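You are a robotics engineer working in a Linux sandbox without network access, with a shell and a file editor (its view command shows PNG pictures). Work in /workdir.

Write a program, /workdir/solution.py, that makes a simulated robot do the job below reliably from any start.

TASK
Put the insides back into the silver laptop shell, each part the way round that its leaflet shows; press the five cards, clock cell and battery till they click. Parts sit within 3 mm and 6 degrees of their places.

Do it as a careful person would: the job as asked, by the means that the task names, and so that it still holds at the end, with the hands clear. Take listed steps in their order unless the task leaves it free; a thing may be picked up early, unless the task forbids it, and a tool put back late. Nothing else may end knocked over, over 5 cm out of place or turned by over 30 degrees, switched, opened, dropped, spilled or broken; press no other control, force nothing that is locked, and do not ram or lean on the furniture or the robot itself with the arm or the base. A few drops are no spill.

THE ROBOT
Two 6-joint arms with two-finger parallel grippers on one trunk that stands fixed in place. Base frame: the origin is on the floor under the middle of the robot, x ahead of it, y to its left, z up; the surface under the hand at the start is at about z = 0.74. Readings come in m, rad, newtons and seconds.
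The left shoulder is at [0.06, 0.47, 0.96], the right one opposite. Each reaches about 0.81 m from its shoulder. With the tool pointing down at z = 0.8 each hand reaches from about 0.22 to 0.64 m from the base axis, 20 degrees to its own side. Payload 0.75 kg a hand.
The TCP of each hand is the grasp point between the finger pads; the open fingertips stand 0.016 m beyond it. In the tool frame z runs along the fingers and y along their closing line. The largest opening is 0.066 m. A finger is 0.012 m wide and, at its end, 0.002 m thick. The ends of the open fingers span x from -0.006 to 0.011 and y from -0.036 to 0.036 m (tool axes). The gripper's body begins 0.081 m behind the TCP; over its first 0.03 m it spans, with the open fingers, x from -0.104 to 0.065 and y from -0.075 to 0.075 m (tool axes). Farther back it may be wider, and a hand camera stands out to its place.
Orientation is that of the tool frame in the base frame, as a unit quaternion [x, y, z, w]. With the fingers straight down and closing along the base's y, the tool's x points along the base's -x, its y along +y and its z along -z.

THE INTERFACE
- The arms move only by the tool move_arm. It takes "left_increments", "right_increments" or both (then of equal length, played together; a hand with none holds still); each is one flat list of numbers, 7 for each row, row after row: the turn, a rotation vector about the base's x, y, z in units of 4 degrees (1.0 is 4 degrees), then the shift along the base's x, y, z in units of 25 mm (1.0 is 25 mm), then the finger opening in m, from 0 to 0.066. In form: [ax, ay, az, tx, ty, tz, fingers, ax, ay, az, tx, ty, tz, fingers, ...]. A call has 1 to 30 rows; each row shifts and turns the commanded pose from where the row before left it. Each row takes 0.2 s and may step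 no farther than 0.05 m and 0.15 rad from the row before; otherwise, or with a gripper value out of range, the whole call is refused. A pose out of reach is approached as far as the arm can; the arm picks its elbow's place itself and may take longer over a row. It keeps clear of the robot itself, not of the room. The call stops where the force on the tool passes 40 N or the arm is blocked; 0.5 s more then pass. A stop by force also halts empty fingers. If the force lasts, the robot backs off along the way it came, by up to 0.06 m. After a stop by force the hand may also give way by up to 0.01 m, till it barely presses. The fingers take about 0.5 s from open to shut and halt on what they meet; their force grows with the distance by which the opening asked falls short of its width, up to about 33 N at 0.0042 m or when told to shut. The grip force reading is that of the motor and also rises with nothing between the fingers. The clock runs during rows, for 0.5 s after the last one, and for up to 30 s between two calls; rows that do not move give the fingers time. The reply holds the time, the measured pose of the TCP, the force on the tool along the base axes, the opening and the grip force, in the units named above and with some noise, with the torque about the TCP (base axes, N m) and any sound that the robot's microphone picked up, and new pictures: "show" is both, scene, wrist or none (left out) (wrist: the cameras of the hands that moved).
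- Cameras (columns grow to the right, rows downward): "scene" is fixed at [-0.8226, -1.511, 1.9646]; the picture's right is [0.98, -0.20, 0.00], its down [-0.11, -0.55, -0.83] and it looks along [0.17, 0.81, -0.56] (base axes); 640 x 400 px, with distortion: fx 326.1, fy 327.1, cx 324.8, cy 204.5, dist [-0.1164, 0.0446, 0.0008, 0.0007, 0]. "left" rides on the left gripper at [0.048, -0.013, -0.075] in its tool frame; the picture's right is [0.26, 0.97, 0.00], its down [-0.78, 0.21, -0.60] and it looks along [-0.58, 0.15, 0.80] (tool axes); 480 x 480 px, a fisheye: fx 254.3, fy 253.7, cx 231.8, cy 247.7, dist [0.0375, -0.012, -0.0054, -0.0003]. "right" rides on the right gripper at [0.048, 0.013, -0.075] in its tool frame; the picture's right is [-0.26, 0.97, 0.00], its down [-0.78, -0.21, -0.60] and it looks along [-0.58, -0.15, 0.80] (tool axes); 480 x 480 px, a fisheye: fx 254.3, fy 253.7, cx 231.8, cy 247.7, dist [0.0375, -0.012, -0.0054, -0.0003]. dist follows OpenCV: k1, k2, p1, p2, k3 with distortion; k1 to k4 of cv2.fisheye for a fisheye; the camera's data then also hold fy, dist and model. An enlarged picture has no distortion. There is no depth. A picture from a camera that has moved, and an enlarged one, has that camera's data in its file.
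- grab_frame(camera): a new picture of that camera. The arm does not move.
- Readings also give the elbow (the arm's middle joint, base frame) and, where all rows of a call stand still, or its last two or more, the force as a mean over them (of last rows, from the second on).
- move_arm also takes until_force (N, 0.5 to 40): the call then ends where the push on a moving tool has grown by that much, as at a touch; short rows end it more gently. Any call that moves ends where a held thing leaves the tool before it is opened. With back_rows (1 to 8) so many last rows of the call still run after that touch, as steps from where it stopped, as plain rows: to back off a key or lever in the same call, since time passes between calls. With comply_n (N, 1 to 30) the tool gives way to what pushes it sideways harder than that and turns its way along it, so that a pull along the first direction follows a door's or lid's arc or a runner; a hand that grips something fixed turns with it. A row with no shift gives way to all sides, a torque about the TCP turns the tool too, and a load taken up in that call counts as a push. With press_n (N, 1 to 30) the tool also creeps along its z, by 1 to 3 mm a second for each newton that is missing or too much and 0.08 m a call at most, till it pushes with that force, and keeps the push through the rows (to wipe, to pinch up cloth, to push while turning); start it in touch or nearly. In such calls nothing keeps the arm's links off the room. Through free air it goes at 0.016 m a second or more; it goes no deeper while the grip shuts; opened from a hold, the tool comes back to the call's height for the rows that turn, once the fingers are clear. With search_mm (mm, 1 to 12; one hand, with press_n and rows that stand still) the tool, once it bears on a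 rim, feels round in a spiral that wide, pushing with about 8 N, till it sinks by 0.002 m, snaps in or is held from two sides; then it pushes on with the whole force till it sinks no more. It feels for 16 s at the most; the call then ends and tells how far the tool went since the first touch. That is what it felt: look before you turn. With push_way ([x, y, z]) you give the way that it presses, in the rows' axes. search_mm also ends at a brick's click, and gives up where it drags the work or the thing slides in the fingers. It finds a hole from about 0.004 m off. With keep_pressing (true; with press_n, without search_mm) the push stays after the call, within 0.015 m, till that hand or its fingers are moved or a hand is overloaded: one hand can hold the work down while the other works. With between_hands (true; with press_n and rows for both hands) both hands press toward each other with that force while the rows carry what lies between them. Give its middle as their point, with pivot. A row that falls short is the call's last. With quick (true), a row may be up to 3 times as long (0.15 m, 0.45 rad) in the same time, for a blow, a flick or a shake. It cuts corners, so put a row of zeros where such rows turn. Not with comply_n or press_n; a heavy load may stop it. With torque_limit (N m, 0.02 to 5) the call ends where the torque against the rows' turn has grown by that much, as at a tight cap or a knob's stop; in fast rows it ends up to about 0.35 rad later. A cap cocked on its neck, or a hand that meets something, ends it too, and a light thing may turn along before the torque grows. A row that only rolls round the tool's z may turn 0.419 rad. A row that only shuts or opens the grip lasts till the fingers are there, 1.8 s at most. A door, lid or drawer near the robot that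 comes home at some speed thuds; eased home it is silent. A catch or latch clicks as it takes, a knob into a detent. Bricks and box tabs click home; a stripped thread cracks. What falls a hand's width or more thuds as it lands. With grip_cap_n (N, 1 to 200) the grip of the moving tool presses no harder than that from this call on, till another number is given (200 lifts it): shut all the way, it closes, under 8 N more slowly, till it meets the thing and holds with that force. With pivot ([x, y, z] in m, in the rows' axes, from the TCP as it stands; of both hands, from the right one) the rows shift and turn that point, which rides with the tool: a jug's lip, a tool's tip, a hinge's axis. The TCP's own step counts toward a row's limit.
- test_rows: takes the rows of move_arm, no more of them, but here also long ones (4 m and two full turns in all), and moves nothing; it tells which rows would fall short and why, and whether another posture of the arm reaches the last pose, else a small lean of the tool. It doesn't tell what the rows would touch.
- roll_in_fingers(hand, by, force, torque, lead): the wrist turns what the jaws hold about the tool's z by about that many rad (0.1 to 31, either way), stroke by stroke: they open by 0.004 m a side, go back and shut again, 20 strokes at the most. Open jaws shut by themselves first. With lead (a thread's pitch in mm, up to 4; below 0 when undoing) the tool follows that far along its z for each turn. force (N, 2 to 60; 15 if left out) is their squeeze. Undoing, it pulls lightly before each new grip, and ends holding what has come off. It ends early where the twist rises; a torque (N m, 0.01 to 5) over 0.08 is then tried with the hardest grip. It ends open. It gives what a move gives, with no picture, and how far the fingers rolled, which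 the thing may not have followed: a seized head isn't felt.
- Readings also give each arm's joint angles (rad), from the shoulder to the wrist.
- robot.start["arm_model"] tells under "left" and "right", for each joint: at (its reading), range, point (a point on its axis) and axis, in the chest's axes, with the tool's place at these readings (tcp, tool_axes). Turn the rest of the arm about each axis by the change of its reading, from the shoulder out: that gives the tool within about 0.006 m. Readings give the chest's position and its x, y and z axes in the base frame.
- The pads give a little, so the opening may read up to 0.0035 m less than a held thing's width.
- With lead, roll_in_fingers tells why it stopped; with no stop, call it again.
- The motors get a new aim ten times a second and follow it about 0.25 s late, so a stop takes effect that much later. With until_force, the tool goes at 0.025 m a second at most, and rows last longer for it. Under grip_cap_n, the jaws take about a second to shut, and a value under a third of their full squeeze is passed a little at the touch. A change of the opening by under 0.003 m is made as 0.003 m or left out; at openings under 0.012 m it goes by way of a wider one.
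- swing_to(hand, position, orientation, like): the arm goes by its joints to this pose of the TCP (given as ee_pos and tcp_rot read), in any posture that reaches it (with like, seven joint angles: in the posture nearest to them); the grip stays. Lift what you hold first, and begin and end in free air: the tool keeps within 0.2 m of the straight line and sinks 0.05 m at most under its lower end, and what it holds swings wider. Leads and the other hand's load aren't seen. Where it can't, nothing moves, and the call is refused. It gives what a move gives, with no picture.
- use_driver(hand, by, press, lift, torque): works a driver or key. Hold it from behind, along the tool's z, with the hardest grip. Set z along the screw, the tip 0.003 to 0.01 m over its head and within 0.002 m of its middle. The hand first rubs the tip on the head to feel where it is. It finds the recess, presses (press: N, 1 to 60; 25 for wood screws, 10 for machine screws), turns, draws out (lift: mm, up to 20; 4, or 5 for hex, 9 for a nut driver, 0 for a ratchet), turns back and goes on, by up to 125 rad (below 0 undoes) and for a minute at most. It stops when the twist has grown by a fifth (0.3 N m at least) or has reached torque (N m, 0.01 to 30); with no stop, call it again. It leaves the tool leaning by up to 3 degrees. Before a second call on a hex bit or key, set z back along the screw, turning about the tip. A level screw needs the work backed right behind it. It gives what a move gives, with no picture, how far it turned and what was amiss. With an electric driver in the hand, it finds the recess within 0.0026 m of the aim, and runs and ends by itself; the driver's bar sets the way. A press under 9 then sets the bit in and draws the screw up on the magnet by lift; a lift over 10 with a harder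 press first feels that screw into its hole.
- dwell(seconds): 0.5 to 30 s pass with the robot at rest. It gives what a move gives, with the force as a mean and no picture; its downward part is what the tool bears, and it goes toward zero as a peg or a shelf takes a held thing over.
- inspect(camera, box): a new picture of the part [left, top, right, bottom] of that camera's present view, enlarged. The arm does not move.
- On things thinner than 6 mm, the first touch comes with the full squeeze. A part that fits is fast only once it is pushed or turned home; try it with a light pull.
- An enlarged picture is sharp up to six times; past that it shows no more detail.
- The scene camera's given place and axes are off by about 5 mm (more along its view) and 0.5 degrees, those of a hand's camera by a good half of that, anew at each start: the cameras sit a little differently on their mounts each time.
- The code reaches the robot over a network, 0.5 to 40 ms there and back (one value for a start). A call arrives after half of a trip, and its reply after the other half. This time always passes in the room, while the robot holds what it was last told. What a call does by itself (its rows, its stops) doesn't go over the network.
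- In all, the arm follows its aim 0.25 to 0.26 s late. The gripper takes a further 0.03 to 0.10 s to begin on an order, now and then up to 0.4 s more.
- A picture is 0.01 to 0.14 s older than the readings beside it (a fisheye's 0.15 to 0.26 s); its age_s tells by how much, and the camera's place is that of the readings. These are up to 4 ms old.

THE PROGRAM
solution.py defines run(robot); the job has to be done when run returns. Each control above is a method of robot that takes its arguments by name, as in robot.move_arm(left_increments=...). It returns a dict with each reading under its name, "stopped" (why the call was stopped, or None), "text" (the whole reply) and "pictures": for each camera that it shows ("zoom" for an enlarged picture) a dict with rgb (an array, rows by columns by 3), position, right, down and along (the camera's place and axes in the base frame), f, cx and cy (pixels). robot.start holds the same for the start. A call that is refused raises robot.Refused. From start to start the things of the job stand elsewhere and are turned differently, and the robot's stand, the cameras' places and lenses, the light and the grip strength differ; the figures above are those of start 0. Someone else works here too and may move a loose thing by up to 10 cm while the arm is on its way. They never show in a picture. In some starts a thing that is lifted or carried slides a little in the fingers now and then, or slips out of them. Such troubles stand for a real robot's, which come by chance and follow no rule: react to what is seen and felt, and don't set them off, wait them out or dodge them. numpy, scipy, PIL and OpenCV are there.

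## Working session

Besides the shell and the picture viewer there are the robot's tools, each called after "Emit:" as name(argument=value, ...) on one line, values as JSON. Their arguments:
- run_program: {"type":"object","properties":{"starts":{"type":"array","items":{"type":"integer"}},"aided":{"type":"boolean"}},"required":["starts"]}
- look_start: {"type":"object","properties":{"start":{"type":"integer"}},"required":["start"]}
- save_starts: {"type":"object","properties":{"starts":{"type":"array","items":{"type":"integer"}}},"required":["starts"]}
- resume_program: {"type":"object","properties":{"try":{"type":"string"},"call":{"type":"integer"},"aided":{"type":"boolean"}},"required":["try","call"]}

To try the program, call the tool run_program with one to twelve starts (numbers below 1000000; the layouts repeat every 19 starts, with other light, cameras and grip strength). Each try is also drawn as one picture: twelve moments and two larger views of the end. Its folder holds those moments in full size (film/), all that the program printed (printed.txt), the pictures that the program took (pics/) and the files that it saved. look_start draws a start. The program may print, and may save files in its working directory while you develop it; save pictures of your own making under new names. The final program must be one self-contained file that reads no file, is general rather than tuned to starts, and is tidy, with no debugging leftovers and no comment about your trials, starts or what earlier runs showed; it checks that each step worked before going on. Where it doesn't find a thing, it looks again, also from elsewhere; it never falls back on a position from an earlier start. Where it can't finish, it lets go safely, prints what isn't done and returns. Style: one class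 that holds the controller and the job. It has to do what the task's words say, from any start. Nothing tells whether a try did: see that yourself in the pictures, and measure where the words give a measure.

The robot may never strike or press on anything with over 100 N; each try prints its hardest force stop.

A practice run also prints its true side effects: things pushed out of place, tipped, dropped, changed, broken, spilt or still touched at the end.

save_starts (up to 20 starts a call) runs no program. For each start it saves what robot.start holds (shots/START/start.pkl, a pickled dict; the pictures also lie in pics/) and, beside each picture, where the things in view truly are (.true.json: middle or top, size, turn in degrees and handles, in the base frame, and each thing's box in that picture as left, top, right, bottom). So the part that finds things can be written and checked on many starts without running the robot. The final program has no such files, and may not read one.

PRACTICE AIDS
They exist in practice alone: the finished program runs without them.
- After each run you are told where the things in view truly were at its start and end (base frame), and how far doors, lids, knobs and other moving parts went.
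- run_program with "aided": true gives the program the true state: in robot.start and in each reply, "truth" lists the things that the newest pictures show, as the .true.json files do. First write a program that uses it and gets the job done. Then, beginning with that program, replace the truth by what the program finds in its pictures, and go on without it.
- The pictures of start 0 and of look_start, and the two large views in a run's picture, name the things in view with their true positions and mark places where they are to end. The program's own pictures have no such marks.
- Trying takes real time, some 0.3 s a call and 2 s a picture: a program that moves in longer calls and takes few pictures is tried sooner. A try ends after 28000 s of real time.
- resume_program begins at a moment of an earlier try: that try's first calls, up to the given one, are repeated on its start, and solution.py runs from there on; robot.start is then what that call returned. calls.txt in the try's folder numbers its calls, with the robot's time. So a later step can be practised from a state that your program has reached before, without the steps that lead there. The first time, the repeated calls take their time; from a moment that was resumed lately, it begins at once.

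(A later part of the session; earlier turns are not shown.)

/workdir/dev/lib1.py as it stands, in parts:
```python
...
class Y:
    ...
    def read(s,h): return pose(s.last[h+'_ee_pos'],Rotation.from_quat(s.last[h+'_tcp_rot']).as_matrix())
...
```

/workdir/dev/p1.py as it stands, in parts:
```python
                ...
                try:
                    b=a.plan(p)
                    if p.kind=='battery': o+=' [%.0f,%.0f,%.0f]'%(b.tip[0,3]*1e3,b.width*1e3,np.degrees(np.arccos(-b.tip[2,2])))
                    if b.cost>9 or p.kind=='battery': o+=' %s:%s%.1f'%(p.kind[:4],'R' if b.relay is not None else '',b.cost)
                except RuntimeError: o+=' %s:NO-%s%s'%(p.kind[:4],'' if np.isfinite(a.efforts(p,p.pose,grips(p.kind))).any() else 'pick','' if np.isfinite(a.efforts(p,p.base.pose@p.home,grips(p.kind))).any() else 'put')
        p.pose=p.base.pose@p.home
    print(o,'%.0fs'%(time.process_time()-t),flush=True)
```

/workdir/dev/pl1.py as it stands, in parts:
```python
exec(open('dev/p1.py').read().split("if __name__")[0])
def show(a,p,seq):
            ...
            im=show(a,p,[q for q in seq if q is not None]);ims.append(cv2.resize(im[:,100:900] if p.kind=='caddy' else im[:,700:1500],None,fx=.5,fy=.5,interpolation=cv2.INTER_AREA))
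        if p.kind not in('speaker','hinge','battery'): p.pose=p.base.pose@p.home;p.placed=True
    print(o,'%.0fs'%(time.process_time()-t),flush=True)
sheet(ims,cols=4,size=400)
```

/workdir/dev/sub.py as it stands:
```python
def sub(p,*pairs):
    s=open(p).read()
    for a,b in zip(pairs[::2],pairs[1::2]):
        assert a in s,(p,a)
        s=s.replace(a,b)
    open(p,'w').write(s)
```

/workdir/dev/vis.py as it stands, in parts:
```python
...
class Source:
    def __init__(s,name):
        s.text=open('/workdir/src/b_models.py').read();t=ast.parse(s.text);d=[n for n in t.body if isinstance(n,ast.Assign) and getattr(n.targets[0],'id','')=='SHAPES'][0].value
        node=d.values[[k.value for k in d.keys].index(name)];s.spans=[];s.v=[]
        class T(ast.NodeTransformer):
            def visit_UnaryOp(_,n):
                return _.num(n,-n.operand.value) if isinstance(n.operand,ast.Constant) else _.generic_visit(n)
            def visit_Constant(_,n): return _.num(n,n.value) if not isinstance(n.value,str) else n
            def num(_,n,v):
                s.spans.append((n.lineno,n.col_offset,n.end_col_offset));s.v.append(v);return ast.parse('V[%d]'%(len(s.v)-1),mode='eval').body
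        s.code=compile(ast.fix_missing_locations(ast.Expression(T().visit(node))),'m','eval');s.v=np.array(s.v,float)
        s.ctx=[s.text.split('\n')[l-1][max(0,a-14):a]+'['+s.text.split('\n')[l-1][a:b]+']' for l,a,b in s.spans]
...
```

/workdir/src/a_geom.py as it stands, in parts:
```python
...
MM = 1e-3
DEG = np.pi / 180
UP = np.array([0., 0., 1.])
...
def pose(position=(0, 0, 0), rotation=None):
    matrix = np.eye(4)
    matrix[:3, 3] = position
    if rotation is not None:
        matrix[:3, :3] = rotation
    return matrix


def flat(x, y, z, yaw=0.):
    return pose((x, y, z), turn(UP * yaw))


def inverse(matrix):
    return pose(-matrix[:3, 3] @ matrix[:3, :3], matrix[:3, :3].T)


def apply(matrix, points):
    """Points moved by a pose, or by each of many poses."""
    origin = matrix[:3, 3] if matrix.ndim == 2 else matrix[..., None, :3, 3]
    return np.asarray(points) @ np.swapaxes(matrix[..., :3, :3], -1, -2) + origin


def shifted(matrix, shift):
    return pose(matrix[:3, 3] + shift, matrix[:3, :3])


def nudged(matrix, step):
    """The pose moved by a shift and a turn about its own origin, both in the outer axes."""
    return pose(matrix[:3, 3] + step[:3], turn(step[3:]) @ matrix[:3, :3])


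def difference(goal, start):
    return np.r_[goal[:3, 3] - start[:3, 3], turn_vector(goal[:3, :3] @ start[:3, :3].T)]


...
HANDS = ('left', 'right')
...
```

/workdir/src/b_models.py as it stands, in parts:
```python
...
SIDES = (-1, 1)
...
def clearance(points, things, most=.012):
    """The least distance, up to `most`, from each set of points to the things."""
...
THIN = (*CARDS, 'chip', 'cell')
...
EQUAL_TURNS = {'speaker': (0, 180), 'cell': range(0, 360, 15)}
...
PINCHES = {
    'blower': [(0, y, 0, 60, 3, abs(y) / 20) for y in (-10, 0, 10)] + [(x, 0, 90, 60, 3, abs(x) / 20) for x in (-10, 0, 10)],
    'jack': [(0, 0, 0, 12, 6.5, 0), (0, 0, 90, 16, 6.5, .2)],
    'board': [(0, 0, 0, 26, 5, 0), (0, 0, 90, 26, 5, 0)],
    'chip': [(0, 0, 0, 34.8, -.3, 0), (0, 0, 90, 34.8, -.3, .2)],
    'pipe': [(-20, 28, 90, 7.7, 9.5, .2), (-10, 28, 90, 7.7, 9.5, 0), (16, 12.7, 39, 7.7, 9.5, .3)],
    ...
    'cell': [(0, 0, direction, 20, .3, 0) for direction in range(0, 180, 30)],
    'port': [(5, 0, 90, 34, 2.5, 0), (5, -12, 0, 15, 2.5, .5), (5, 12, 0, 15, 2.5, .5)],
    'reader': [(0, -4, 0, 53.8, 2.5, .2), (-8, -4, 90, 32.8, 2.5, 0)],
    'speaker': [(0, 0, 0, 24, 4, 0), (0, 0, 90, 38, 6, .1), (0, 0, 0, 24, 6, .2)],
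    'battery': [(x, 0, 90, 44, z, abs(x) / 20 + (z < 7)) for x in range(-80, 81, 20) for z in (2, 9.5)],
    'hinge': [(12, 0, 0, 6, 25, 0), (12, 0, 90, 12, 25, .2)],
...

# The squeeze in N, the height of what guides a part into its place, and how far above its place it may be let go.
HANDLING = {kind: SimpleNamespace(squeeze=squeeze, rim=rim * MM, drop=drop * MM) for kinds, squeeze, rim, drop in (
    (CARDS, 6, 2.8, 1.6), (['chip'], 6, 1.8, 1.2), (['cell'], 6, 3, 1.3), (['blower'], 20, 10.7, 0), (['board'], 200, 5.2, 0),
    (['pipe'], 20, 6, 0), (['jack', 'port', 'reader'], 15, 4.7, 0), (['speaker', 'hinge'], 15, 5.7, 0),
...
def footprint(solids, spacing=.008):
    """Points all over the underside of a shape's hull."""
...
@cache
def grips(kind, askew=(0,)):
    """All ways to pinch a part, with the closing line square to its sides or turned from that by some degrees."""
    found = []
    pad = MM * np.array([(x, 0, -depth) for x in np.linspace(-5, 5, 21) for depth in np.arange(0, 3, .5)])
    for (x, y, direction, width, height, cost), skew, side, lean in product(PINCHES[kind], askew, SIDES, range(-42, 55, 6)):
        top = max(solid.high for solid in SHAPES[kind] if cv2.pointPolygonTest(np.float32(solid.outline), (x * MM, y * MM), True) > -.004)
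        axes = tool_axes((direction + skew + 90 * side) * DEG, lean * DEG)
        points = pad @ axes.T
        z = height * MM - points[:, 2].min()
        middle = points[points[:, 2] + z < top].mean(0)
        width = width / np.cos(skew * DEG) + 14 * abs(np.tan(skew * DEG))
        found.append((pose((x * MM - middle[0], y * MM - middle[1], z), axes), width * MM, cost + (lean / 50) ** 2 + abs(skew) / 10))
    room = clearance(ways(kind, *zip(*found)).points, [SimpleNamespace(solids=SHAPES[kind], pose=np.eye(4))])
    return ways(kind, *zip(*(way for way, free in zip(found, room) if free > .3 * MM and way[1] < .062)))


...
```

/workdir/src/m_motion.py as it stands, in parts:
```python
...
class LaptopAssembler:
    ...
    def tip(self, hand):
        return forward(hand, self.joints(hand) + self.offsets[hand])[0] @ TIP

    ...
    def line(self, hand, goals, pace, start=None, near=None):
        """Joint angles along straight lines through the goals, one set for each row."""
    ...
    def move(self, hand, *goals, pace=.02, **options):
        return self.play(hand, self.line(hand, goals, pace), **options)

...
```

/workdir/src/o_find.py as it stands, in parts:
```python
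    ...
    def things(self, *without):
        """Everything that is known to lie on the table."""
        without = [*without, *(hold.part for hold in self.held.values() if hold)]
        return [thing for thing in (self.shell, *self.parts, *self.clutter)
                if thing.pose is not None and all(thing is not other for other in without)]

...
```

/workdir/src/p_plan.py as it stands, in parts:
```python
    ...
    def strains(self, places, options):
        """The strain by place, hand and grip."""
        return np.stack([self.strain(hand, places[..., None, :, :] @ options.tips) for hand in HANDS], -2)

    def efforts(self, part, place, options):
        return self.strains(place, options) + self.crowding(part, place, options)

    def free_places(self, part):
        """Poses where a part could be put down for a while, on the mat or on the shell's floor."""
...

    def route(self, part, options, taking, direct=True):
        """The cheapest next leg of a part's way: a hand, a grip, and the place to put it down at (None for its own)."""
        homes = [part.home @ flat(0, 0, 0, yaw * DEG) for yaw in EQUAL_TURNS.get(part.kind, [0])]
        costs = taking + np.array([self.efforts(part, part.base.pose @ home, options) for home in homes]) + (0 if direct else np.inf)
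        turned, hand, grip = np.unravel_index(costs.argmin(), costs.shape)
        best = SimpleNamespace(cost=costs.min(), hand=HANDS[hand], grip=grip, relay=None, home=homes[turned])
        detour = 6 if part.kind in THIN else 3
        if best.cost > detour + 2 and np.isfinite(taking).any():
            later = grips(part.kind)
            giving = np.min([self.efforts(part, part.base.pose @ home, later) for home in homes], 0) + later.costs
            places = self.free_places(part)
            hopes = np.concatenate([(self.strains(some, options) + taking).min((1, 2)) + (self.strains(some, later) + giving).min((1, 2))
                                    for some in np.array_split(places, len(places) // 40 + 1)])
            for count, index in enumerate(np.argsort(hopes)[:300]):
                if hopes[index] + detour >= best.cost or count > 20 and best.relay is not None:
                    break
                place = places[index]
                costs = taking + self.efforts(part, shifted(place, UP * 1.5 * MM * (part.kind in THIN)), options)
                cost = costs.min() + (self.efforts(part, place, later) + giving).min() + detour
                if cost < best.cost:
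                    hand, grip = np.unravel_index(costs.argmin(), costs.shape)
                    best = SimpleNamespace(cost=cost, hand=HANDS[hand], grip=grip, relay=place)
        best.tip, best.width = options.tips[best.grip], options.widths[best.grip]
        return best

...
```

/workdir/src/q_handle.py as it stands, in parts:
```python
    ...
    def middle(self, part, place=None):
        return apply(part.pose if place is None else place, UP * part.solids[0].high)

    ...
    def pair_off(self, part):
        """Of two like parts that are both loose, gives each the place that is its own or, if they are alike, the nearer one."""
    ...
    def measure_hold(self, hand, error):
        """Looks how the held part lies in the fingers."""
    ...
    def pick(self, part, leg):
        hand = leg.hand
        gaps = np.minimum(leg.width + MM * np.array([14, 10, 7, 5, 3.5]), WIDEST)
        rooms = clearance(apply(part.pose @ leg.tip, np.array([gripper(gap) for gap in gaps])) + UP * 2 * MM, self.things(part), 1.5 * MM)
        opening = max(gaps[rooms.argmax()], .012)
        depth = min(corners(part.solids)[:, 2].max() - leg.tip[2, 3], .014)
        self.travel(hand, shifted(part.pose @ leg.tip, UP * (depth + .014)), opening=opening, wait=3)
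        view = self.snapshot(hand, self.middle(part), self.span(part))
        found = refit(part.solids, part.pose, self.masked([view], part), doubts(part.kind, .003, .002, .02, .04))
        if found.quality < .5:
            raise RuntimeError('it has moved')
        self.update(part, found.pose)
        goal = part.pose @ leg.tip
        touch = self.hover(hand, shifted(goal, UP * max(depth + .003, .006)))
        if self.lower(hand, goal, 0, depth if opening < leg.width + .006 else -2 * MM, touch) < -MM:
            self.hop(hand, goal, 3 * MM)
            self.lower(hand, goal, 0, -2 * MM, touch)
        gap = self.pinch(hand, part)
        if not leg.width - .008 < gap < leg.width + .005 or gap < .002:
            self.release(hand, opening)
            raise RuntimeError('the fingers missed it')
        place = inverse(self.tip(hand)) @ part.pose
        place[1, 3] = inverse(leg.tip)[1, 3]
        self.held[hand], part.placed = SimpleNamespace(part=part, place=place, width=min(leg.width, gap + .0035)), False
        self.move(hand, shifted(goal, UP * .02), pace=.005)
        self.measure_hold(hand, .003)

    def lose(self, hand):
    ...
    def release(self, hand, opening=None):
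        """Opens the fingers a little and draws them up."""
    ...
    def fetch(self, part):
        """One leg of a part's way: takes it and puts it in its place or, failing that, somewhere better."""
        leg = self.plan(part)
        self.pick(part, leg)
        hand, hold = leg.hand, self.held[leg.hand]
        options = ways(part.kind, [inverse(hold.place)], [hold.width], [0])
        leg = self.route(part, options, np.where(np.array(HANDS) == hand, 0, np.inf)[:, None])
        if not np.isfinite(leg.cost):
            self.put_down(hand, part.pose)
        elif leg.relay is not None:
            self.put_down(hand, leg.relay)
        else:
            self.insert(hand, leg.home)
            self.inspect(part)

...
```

```bash
cd /workdir; cat > /tmp/e.py <<'E'
exec(open('dev/sub.py').read())
sub('src/b_models.py',
"(5, -12, 0, 15, 2.5, .5), (5, 12, 0, 15, 2.5, .5)]","(5, -10, 0, 15, 4.6, .8), (5, 10, 0, 15, 4.6, .8)]",
"for x in range(-80, 81, 20) for z in (2, 9.5)],","for x in (-20, -10, 0, 10, 20) for z in (2, 9.5)],",
"""}

# The squeeze""","""}
TOWING = {'battery': [(x, 0, 90, 44, 9.5, .5) for x in (-90, -70, -45, 45, 70, 90)]}

# The squeeze""",
'''def grips(kind, askew=(0,)):
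    """All ways to pinch a part, with the closing line square to its sides or turned from that by some degrees."""
    found = []
''','''def grips(kind, rough=False):
    """All ways to pinch a part; rough ones may be askew to its sides or, to tow it, far off its middle."""
    found, pinches, askew = [], PINCHES[kind] + TOWING.get(kind, []) * rough, (-30, -15, 0, 15, 30) if rough else (0,)
''',
"product(PINCHES[kind], askew, SIDES, range(-42, 55, 6))","product(pinches, askew, SIDES, (*range(-30, 43, 6), 45, 48))")
s=open('src/p_plan.py').read()
i=s.index("    def route(")
s=s[:i]+'''    def tow_path(self, part, place):
        return np.array([nudged(part.pose, difference(place, part.pose) * share) for share in (.15, .4, .7, 1)])

    def tow_places(self, part):
        """Poses that a part can be dragged to in a straight line."""
        paths = np.array([self.tow_path(part, nudged(part.pose, (x, y, 0, 0, 0, yaw * DEG))) for x in np.arange(-.14, .03, .02)
                          for y in np.arange(-.18, .19, .03) for yaw in range(-60, 61, 15)])
        points = apply(paths, footprint(part.solids, .02)) - UP * .02
        return paths[clearance(points, self.things(part)).min(1) > .006, -1]

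    def route(self, part, options, taking, rough=False):
        """The cheapest next leg of a part's way: a hand, a grip, and the place to put it down at (None for its own)."""
        homes = [part.home @ flat(0, 0, 0, yaw * DEG) for yaw in EQUAL_TURNS.get(part.kind, [0])]
        costs = taking + np.array([self.efforts(part, part.base.pose @ home, options) for home in homes]) + (np.inf if rough else 0)
        turned, hand, grip = np.unravel_index(costs.argmin(), costs.shape)
        best = SimpleNamespace(cost=costs.min(), hand=HANDS[hand], grip=grip, relay=None, home=homes[turned])
        detour, towed = 6 if part.kind in THIN else 3, rough and part.kind in TOWING
        places = [] if best.cost < detour + 2 else self.tow_places(part) if towed else self.free_places(part)
        if len(places):
            later = grips(part.kind)
            giving = np.min([self.efforts(part, part.base.pose @ home, later) for home in homes], 0)
            giving = np.minimum(giving, 8 if rough and np.isfinite(giving).any() else np.inf) + later.costs
            hopes = np.concatenate([(self.strains(some, options) + taking).min((1, 2)) + (self.strains(some, later) + giving).min((1, 2))
                                    for some in np.array_split(places, len(places) // 40 + 1)])
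            for count, index in enumerate(np.argsort(hopes)[:300]):
                if hopes[index] + detour >= best.cost or count > 20 and best.relay is not None:
                    break
                place = places[index]
                costs = taking + self.efforts(part, shifted(place, UP * 1.5 * MM * (part.kind in THIN)), options)
                cost = costs.min() + (self.efforts(part, place, later) + giving).min() + detour
                if cost < best.cost:
                    hand, grip = np.unravel_index(costs.argmin(), costs.shape)
                    best = SimpleNamespace(cost=cost, hand=HANDS[hand], grip=grip, relay=place)
        best.tip, best.width, best.towed = options.tips[best.grip], options.widths[best.grip], towed
        return best

    def plan(self, part):
        """How to take a part and where to; a part that cannot be pinched well is first brought nearer with a rough grip."""
        for rough in (False, True):
            options = grips(part.kind, rough)
            taking = self.efforts(part, part.pose, options) + options.costs
            keep = np.flatnonzero(np.isfinite(taking).any(0))
            if len(keep):
                options = SimpleNamespace(**{key: values[keep] for key, values in vars(options).items()})
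                leg = self.route(part, options, taking[:, keep], rough)
                if np.isfinite(leg.cost):
                    return leg
        raise RuntimeError('there is no way to take it and to put it in its place')
'''
open('src/p_plan.py','w').write(s)
sub('src/q_handle.py',
"""        self.move(hand, shifted(goal, UP * .02), pace=.005)
        self.measure_hold(hand, .003)
""","",
"""        hand, hold = leg.hand, self.held[leg.hand]
""","""        hand, hold = leg.hand, self.held[leg.hand]
        if leg.towed:
            self.move(hand, *flat(0, 0, .004) @ self.tow_path(part, leg.relay) @ inverse(hold.place), pace=.008)
            return self.release(hand)
        self.move(hand, shifted(self.tip(hand), UP * .02), pace=.005)
        self.measure_hold(hand, .003)
""")
sub('dev/p1.py',"""                    b=a.plan(p)
                    if p.kind=='battery': o+=' [%.0f,%.0f,%.0f]'%(b.tip[0,3]*1e3,b.width*1e3,np.degrees(np.arccos(-b.tip[2,2])))
                    if b.cost>9 or p.kind=='battery': o+=' %s:%s%.1f'%(p.kind[:4],'R' if b.relay is not None else '',b.cost)
""","""                  if p.kind=='speaker': a.pair_off(p)
                  for leg in range(5):
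                    b=a.plan(p)
                    if p.kind=='battery': o+=' [%s %.0f,%.0f,%.0f]'%(b.hand[0],b.tip[0,3]*1e3,b.width*1e3,np.degrees(np.arccos(-b.tip[2,2])))
                    if b.cost>9 or p.kind=='battery' or leg>1: o+=' %s:%s%.1f'%(p.kind[:4],'T' if b.towed else 'R' if b.relay is not None else '',b.cost)
                    if b.relay is None: break
                    p.pose=b.relay
""","        p.pose=p.base.pose@p.home\n","        p.pose=p.base.pose@p.home;p.placed=True\n")
E
python3 /tmp/e.py;(python3 dev/p1.py 0 > /tmp/p0.txt 2>&1 & python3 dev/p1.py 1 > /tmp/p1.txt 2>&1; wait); sort -n /tmp/p0.txt /tmp/p1.txt
```

```text
 0 (0.41  0.03) [l -19,44,36] batt:R11.5 [l -0,44,6] batt:0.6 35s
 1 (0.46  0.09) batt:NO-pick hing:NO-pick 33s
 2 (0.38 -0.01) spea:R10.1 [l 89,44,30] batt:T7.6 [r 1,44,24] batt:1.6 33s
 3 (0.36  0.00) [l 1,44,30] batt:2.1 10s
 4 (0.37  0.05) jack? [l 19,44,30] batt:R6.6 [l 0,44,12] batt:0.8 25s
 5 (0.42 -0.00) [r 89,49,30] batt:T8.5 [r -1,44,30] batt:1.9 16s
 6 (0.43 -0.06) [r 89,49,30] batt:T9.0 [r 9,44,30] batt:2.4 19s
 7 (0.39  0.04) [l 89,44,30] batt:T13.3 [l -0,44,12] batt:R4.6 [l 0,44,18] batt:0.9 hing? 17s
 8 (0.35 -0.02) [l -19,44,30] batt:3.2 hing? 21s
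 9 (0.42  0.04) [l -89,49,30] batt:T7.4 [l 1,44,24] batt:1.2 32s
10 (0.32  0.05) [l 1,44,24] batt:1.1 15s
11 (0.39  0.14) spea:R10.9 [l 1,44,24] batt:1.2 53s
12 (0.36  0.14) [l -9,44,30] batt:2.8 43s
13 (0.36  0.09) [l -89,49,30] batt:T7.4 [l 0,44,18] batt:1.0 17s
14 (0.43 -0.03) spea? [r -89,44,30] batt:T14.2 [r 1,44,30] batt:R5.6 [r -1,44,30] batt:1.3 25s
15 (0.38  0.09) chip? memo? memo? cell? mode? radi? stor? [l 0,44,18] batt:1.4 7s
16 (0.38  0.10) [l -89,44,30] batt:T5.8 [l 0,44,18] batt:1.0 34s
17 (0.35  0.05) [r 89,44,24] batt:T5.7 [r -1,44,30] batt:1.3 12s
18 (0.44 -0.01) batt:NO-pick hing:R11.4 22s
```

```bash
cd /workdir; ls; ls src dev; wc -l src/*.py; cat dev/mk.sh
```

```text
__pycache__
dev
pics
runs
shots
solution.py
src
start0
dev:
F.pkl
Fb.pkl
ba.py
c1.py
c2.py
c3.py
cal3.pkl
cal3.py
cal4.py
dbg.py
dortho.py
dpick.py
dshow.py
e1.py
e2.py
e3.py
e4.py
e5.py
e6.py
e7.py
e8.py
e9.py
fg.py
fg2.py
fg3.py
fg4.py
fing.py
fingers.pkl
full1.py
h1.py
h2.py
h3.py
h4.py
hinges.pkl
id1.py
id2.py
id3.py
job.py
kerr.py
kin.py
lag.py
leaf.png
lib0.py
lib1.py
lib2.py
m1.py
mk.sh
off.py
p1.py
pl1.py
plot.py
r_part.py
r_shell.py
rf.py
ro.py
s19.py
sf.py
sheet.py
shell_ba.pkl
shell_sw.pkl
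shm.py
show.py
stitch.py
sub.py
sw.py
sweep.py
t1.py
t10.py
t11.py
t12.py
t13.py
t14.py
t16.py
t17.py
t18.py
t19.py
t2.py
t20.py
t21.py
t22.py
t23.py
t24.py
t25.py
t3.py
t30.py
t4.py
t5.py
t6.py
t7.py
t8.py
t9.py
v1.py
v2.py
v3.py
v4.py
v5.py
v6.py
v7.py
v8.py
vis.py

src:
a_geom.py
b_models.py
c_vision.py
m_motion.py
n_look.py
o_find.py
p_plan.py
q_handle.py
r_plates.py
z_job.py
   138 src/a_geom.py
   330 src/b_models.py
   278 src/c_vision.py
   209 src/m_motion.py
   101 src/n_look.py
   101 src/o_find.py
    83 src/p_plan.py
   234 src/q_handle.py
   185 src/r_plates.py
    82 src/z_job.py
  1741 total
cd /workdir; cat src/[a-z]_*.py "$@" > solution.py; python3 -m py_compile solution.py && wc -l solution.py
```

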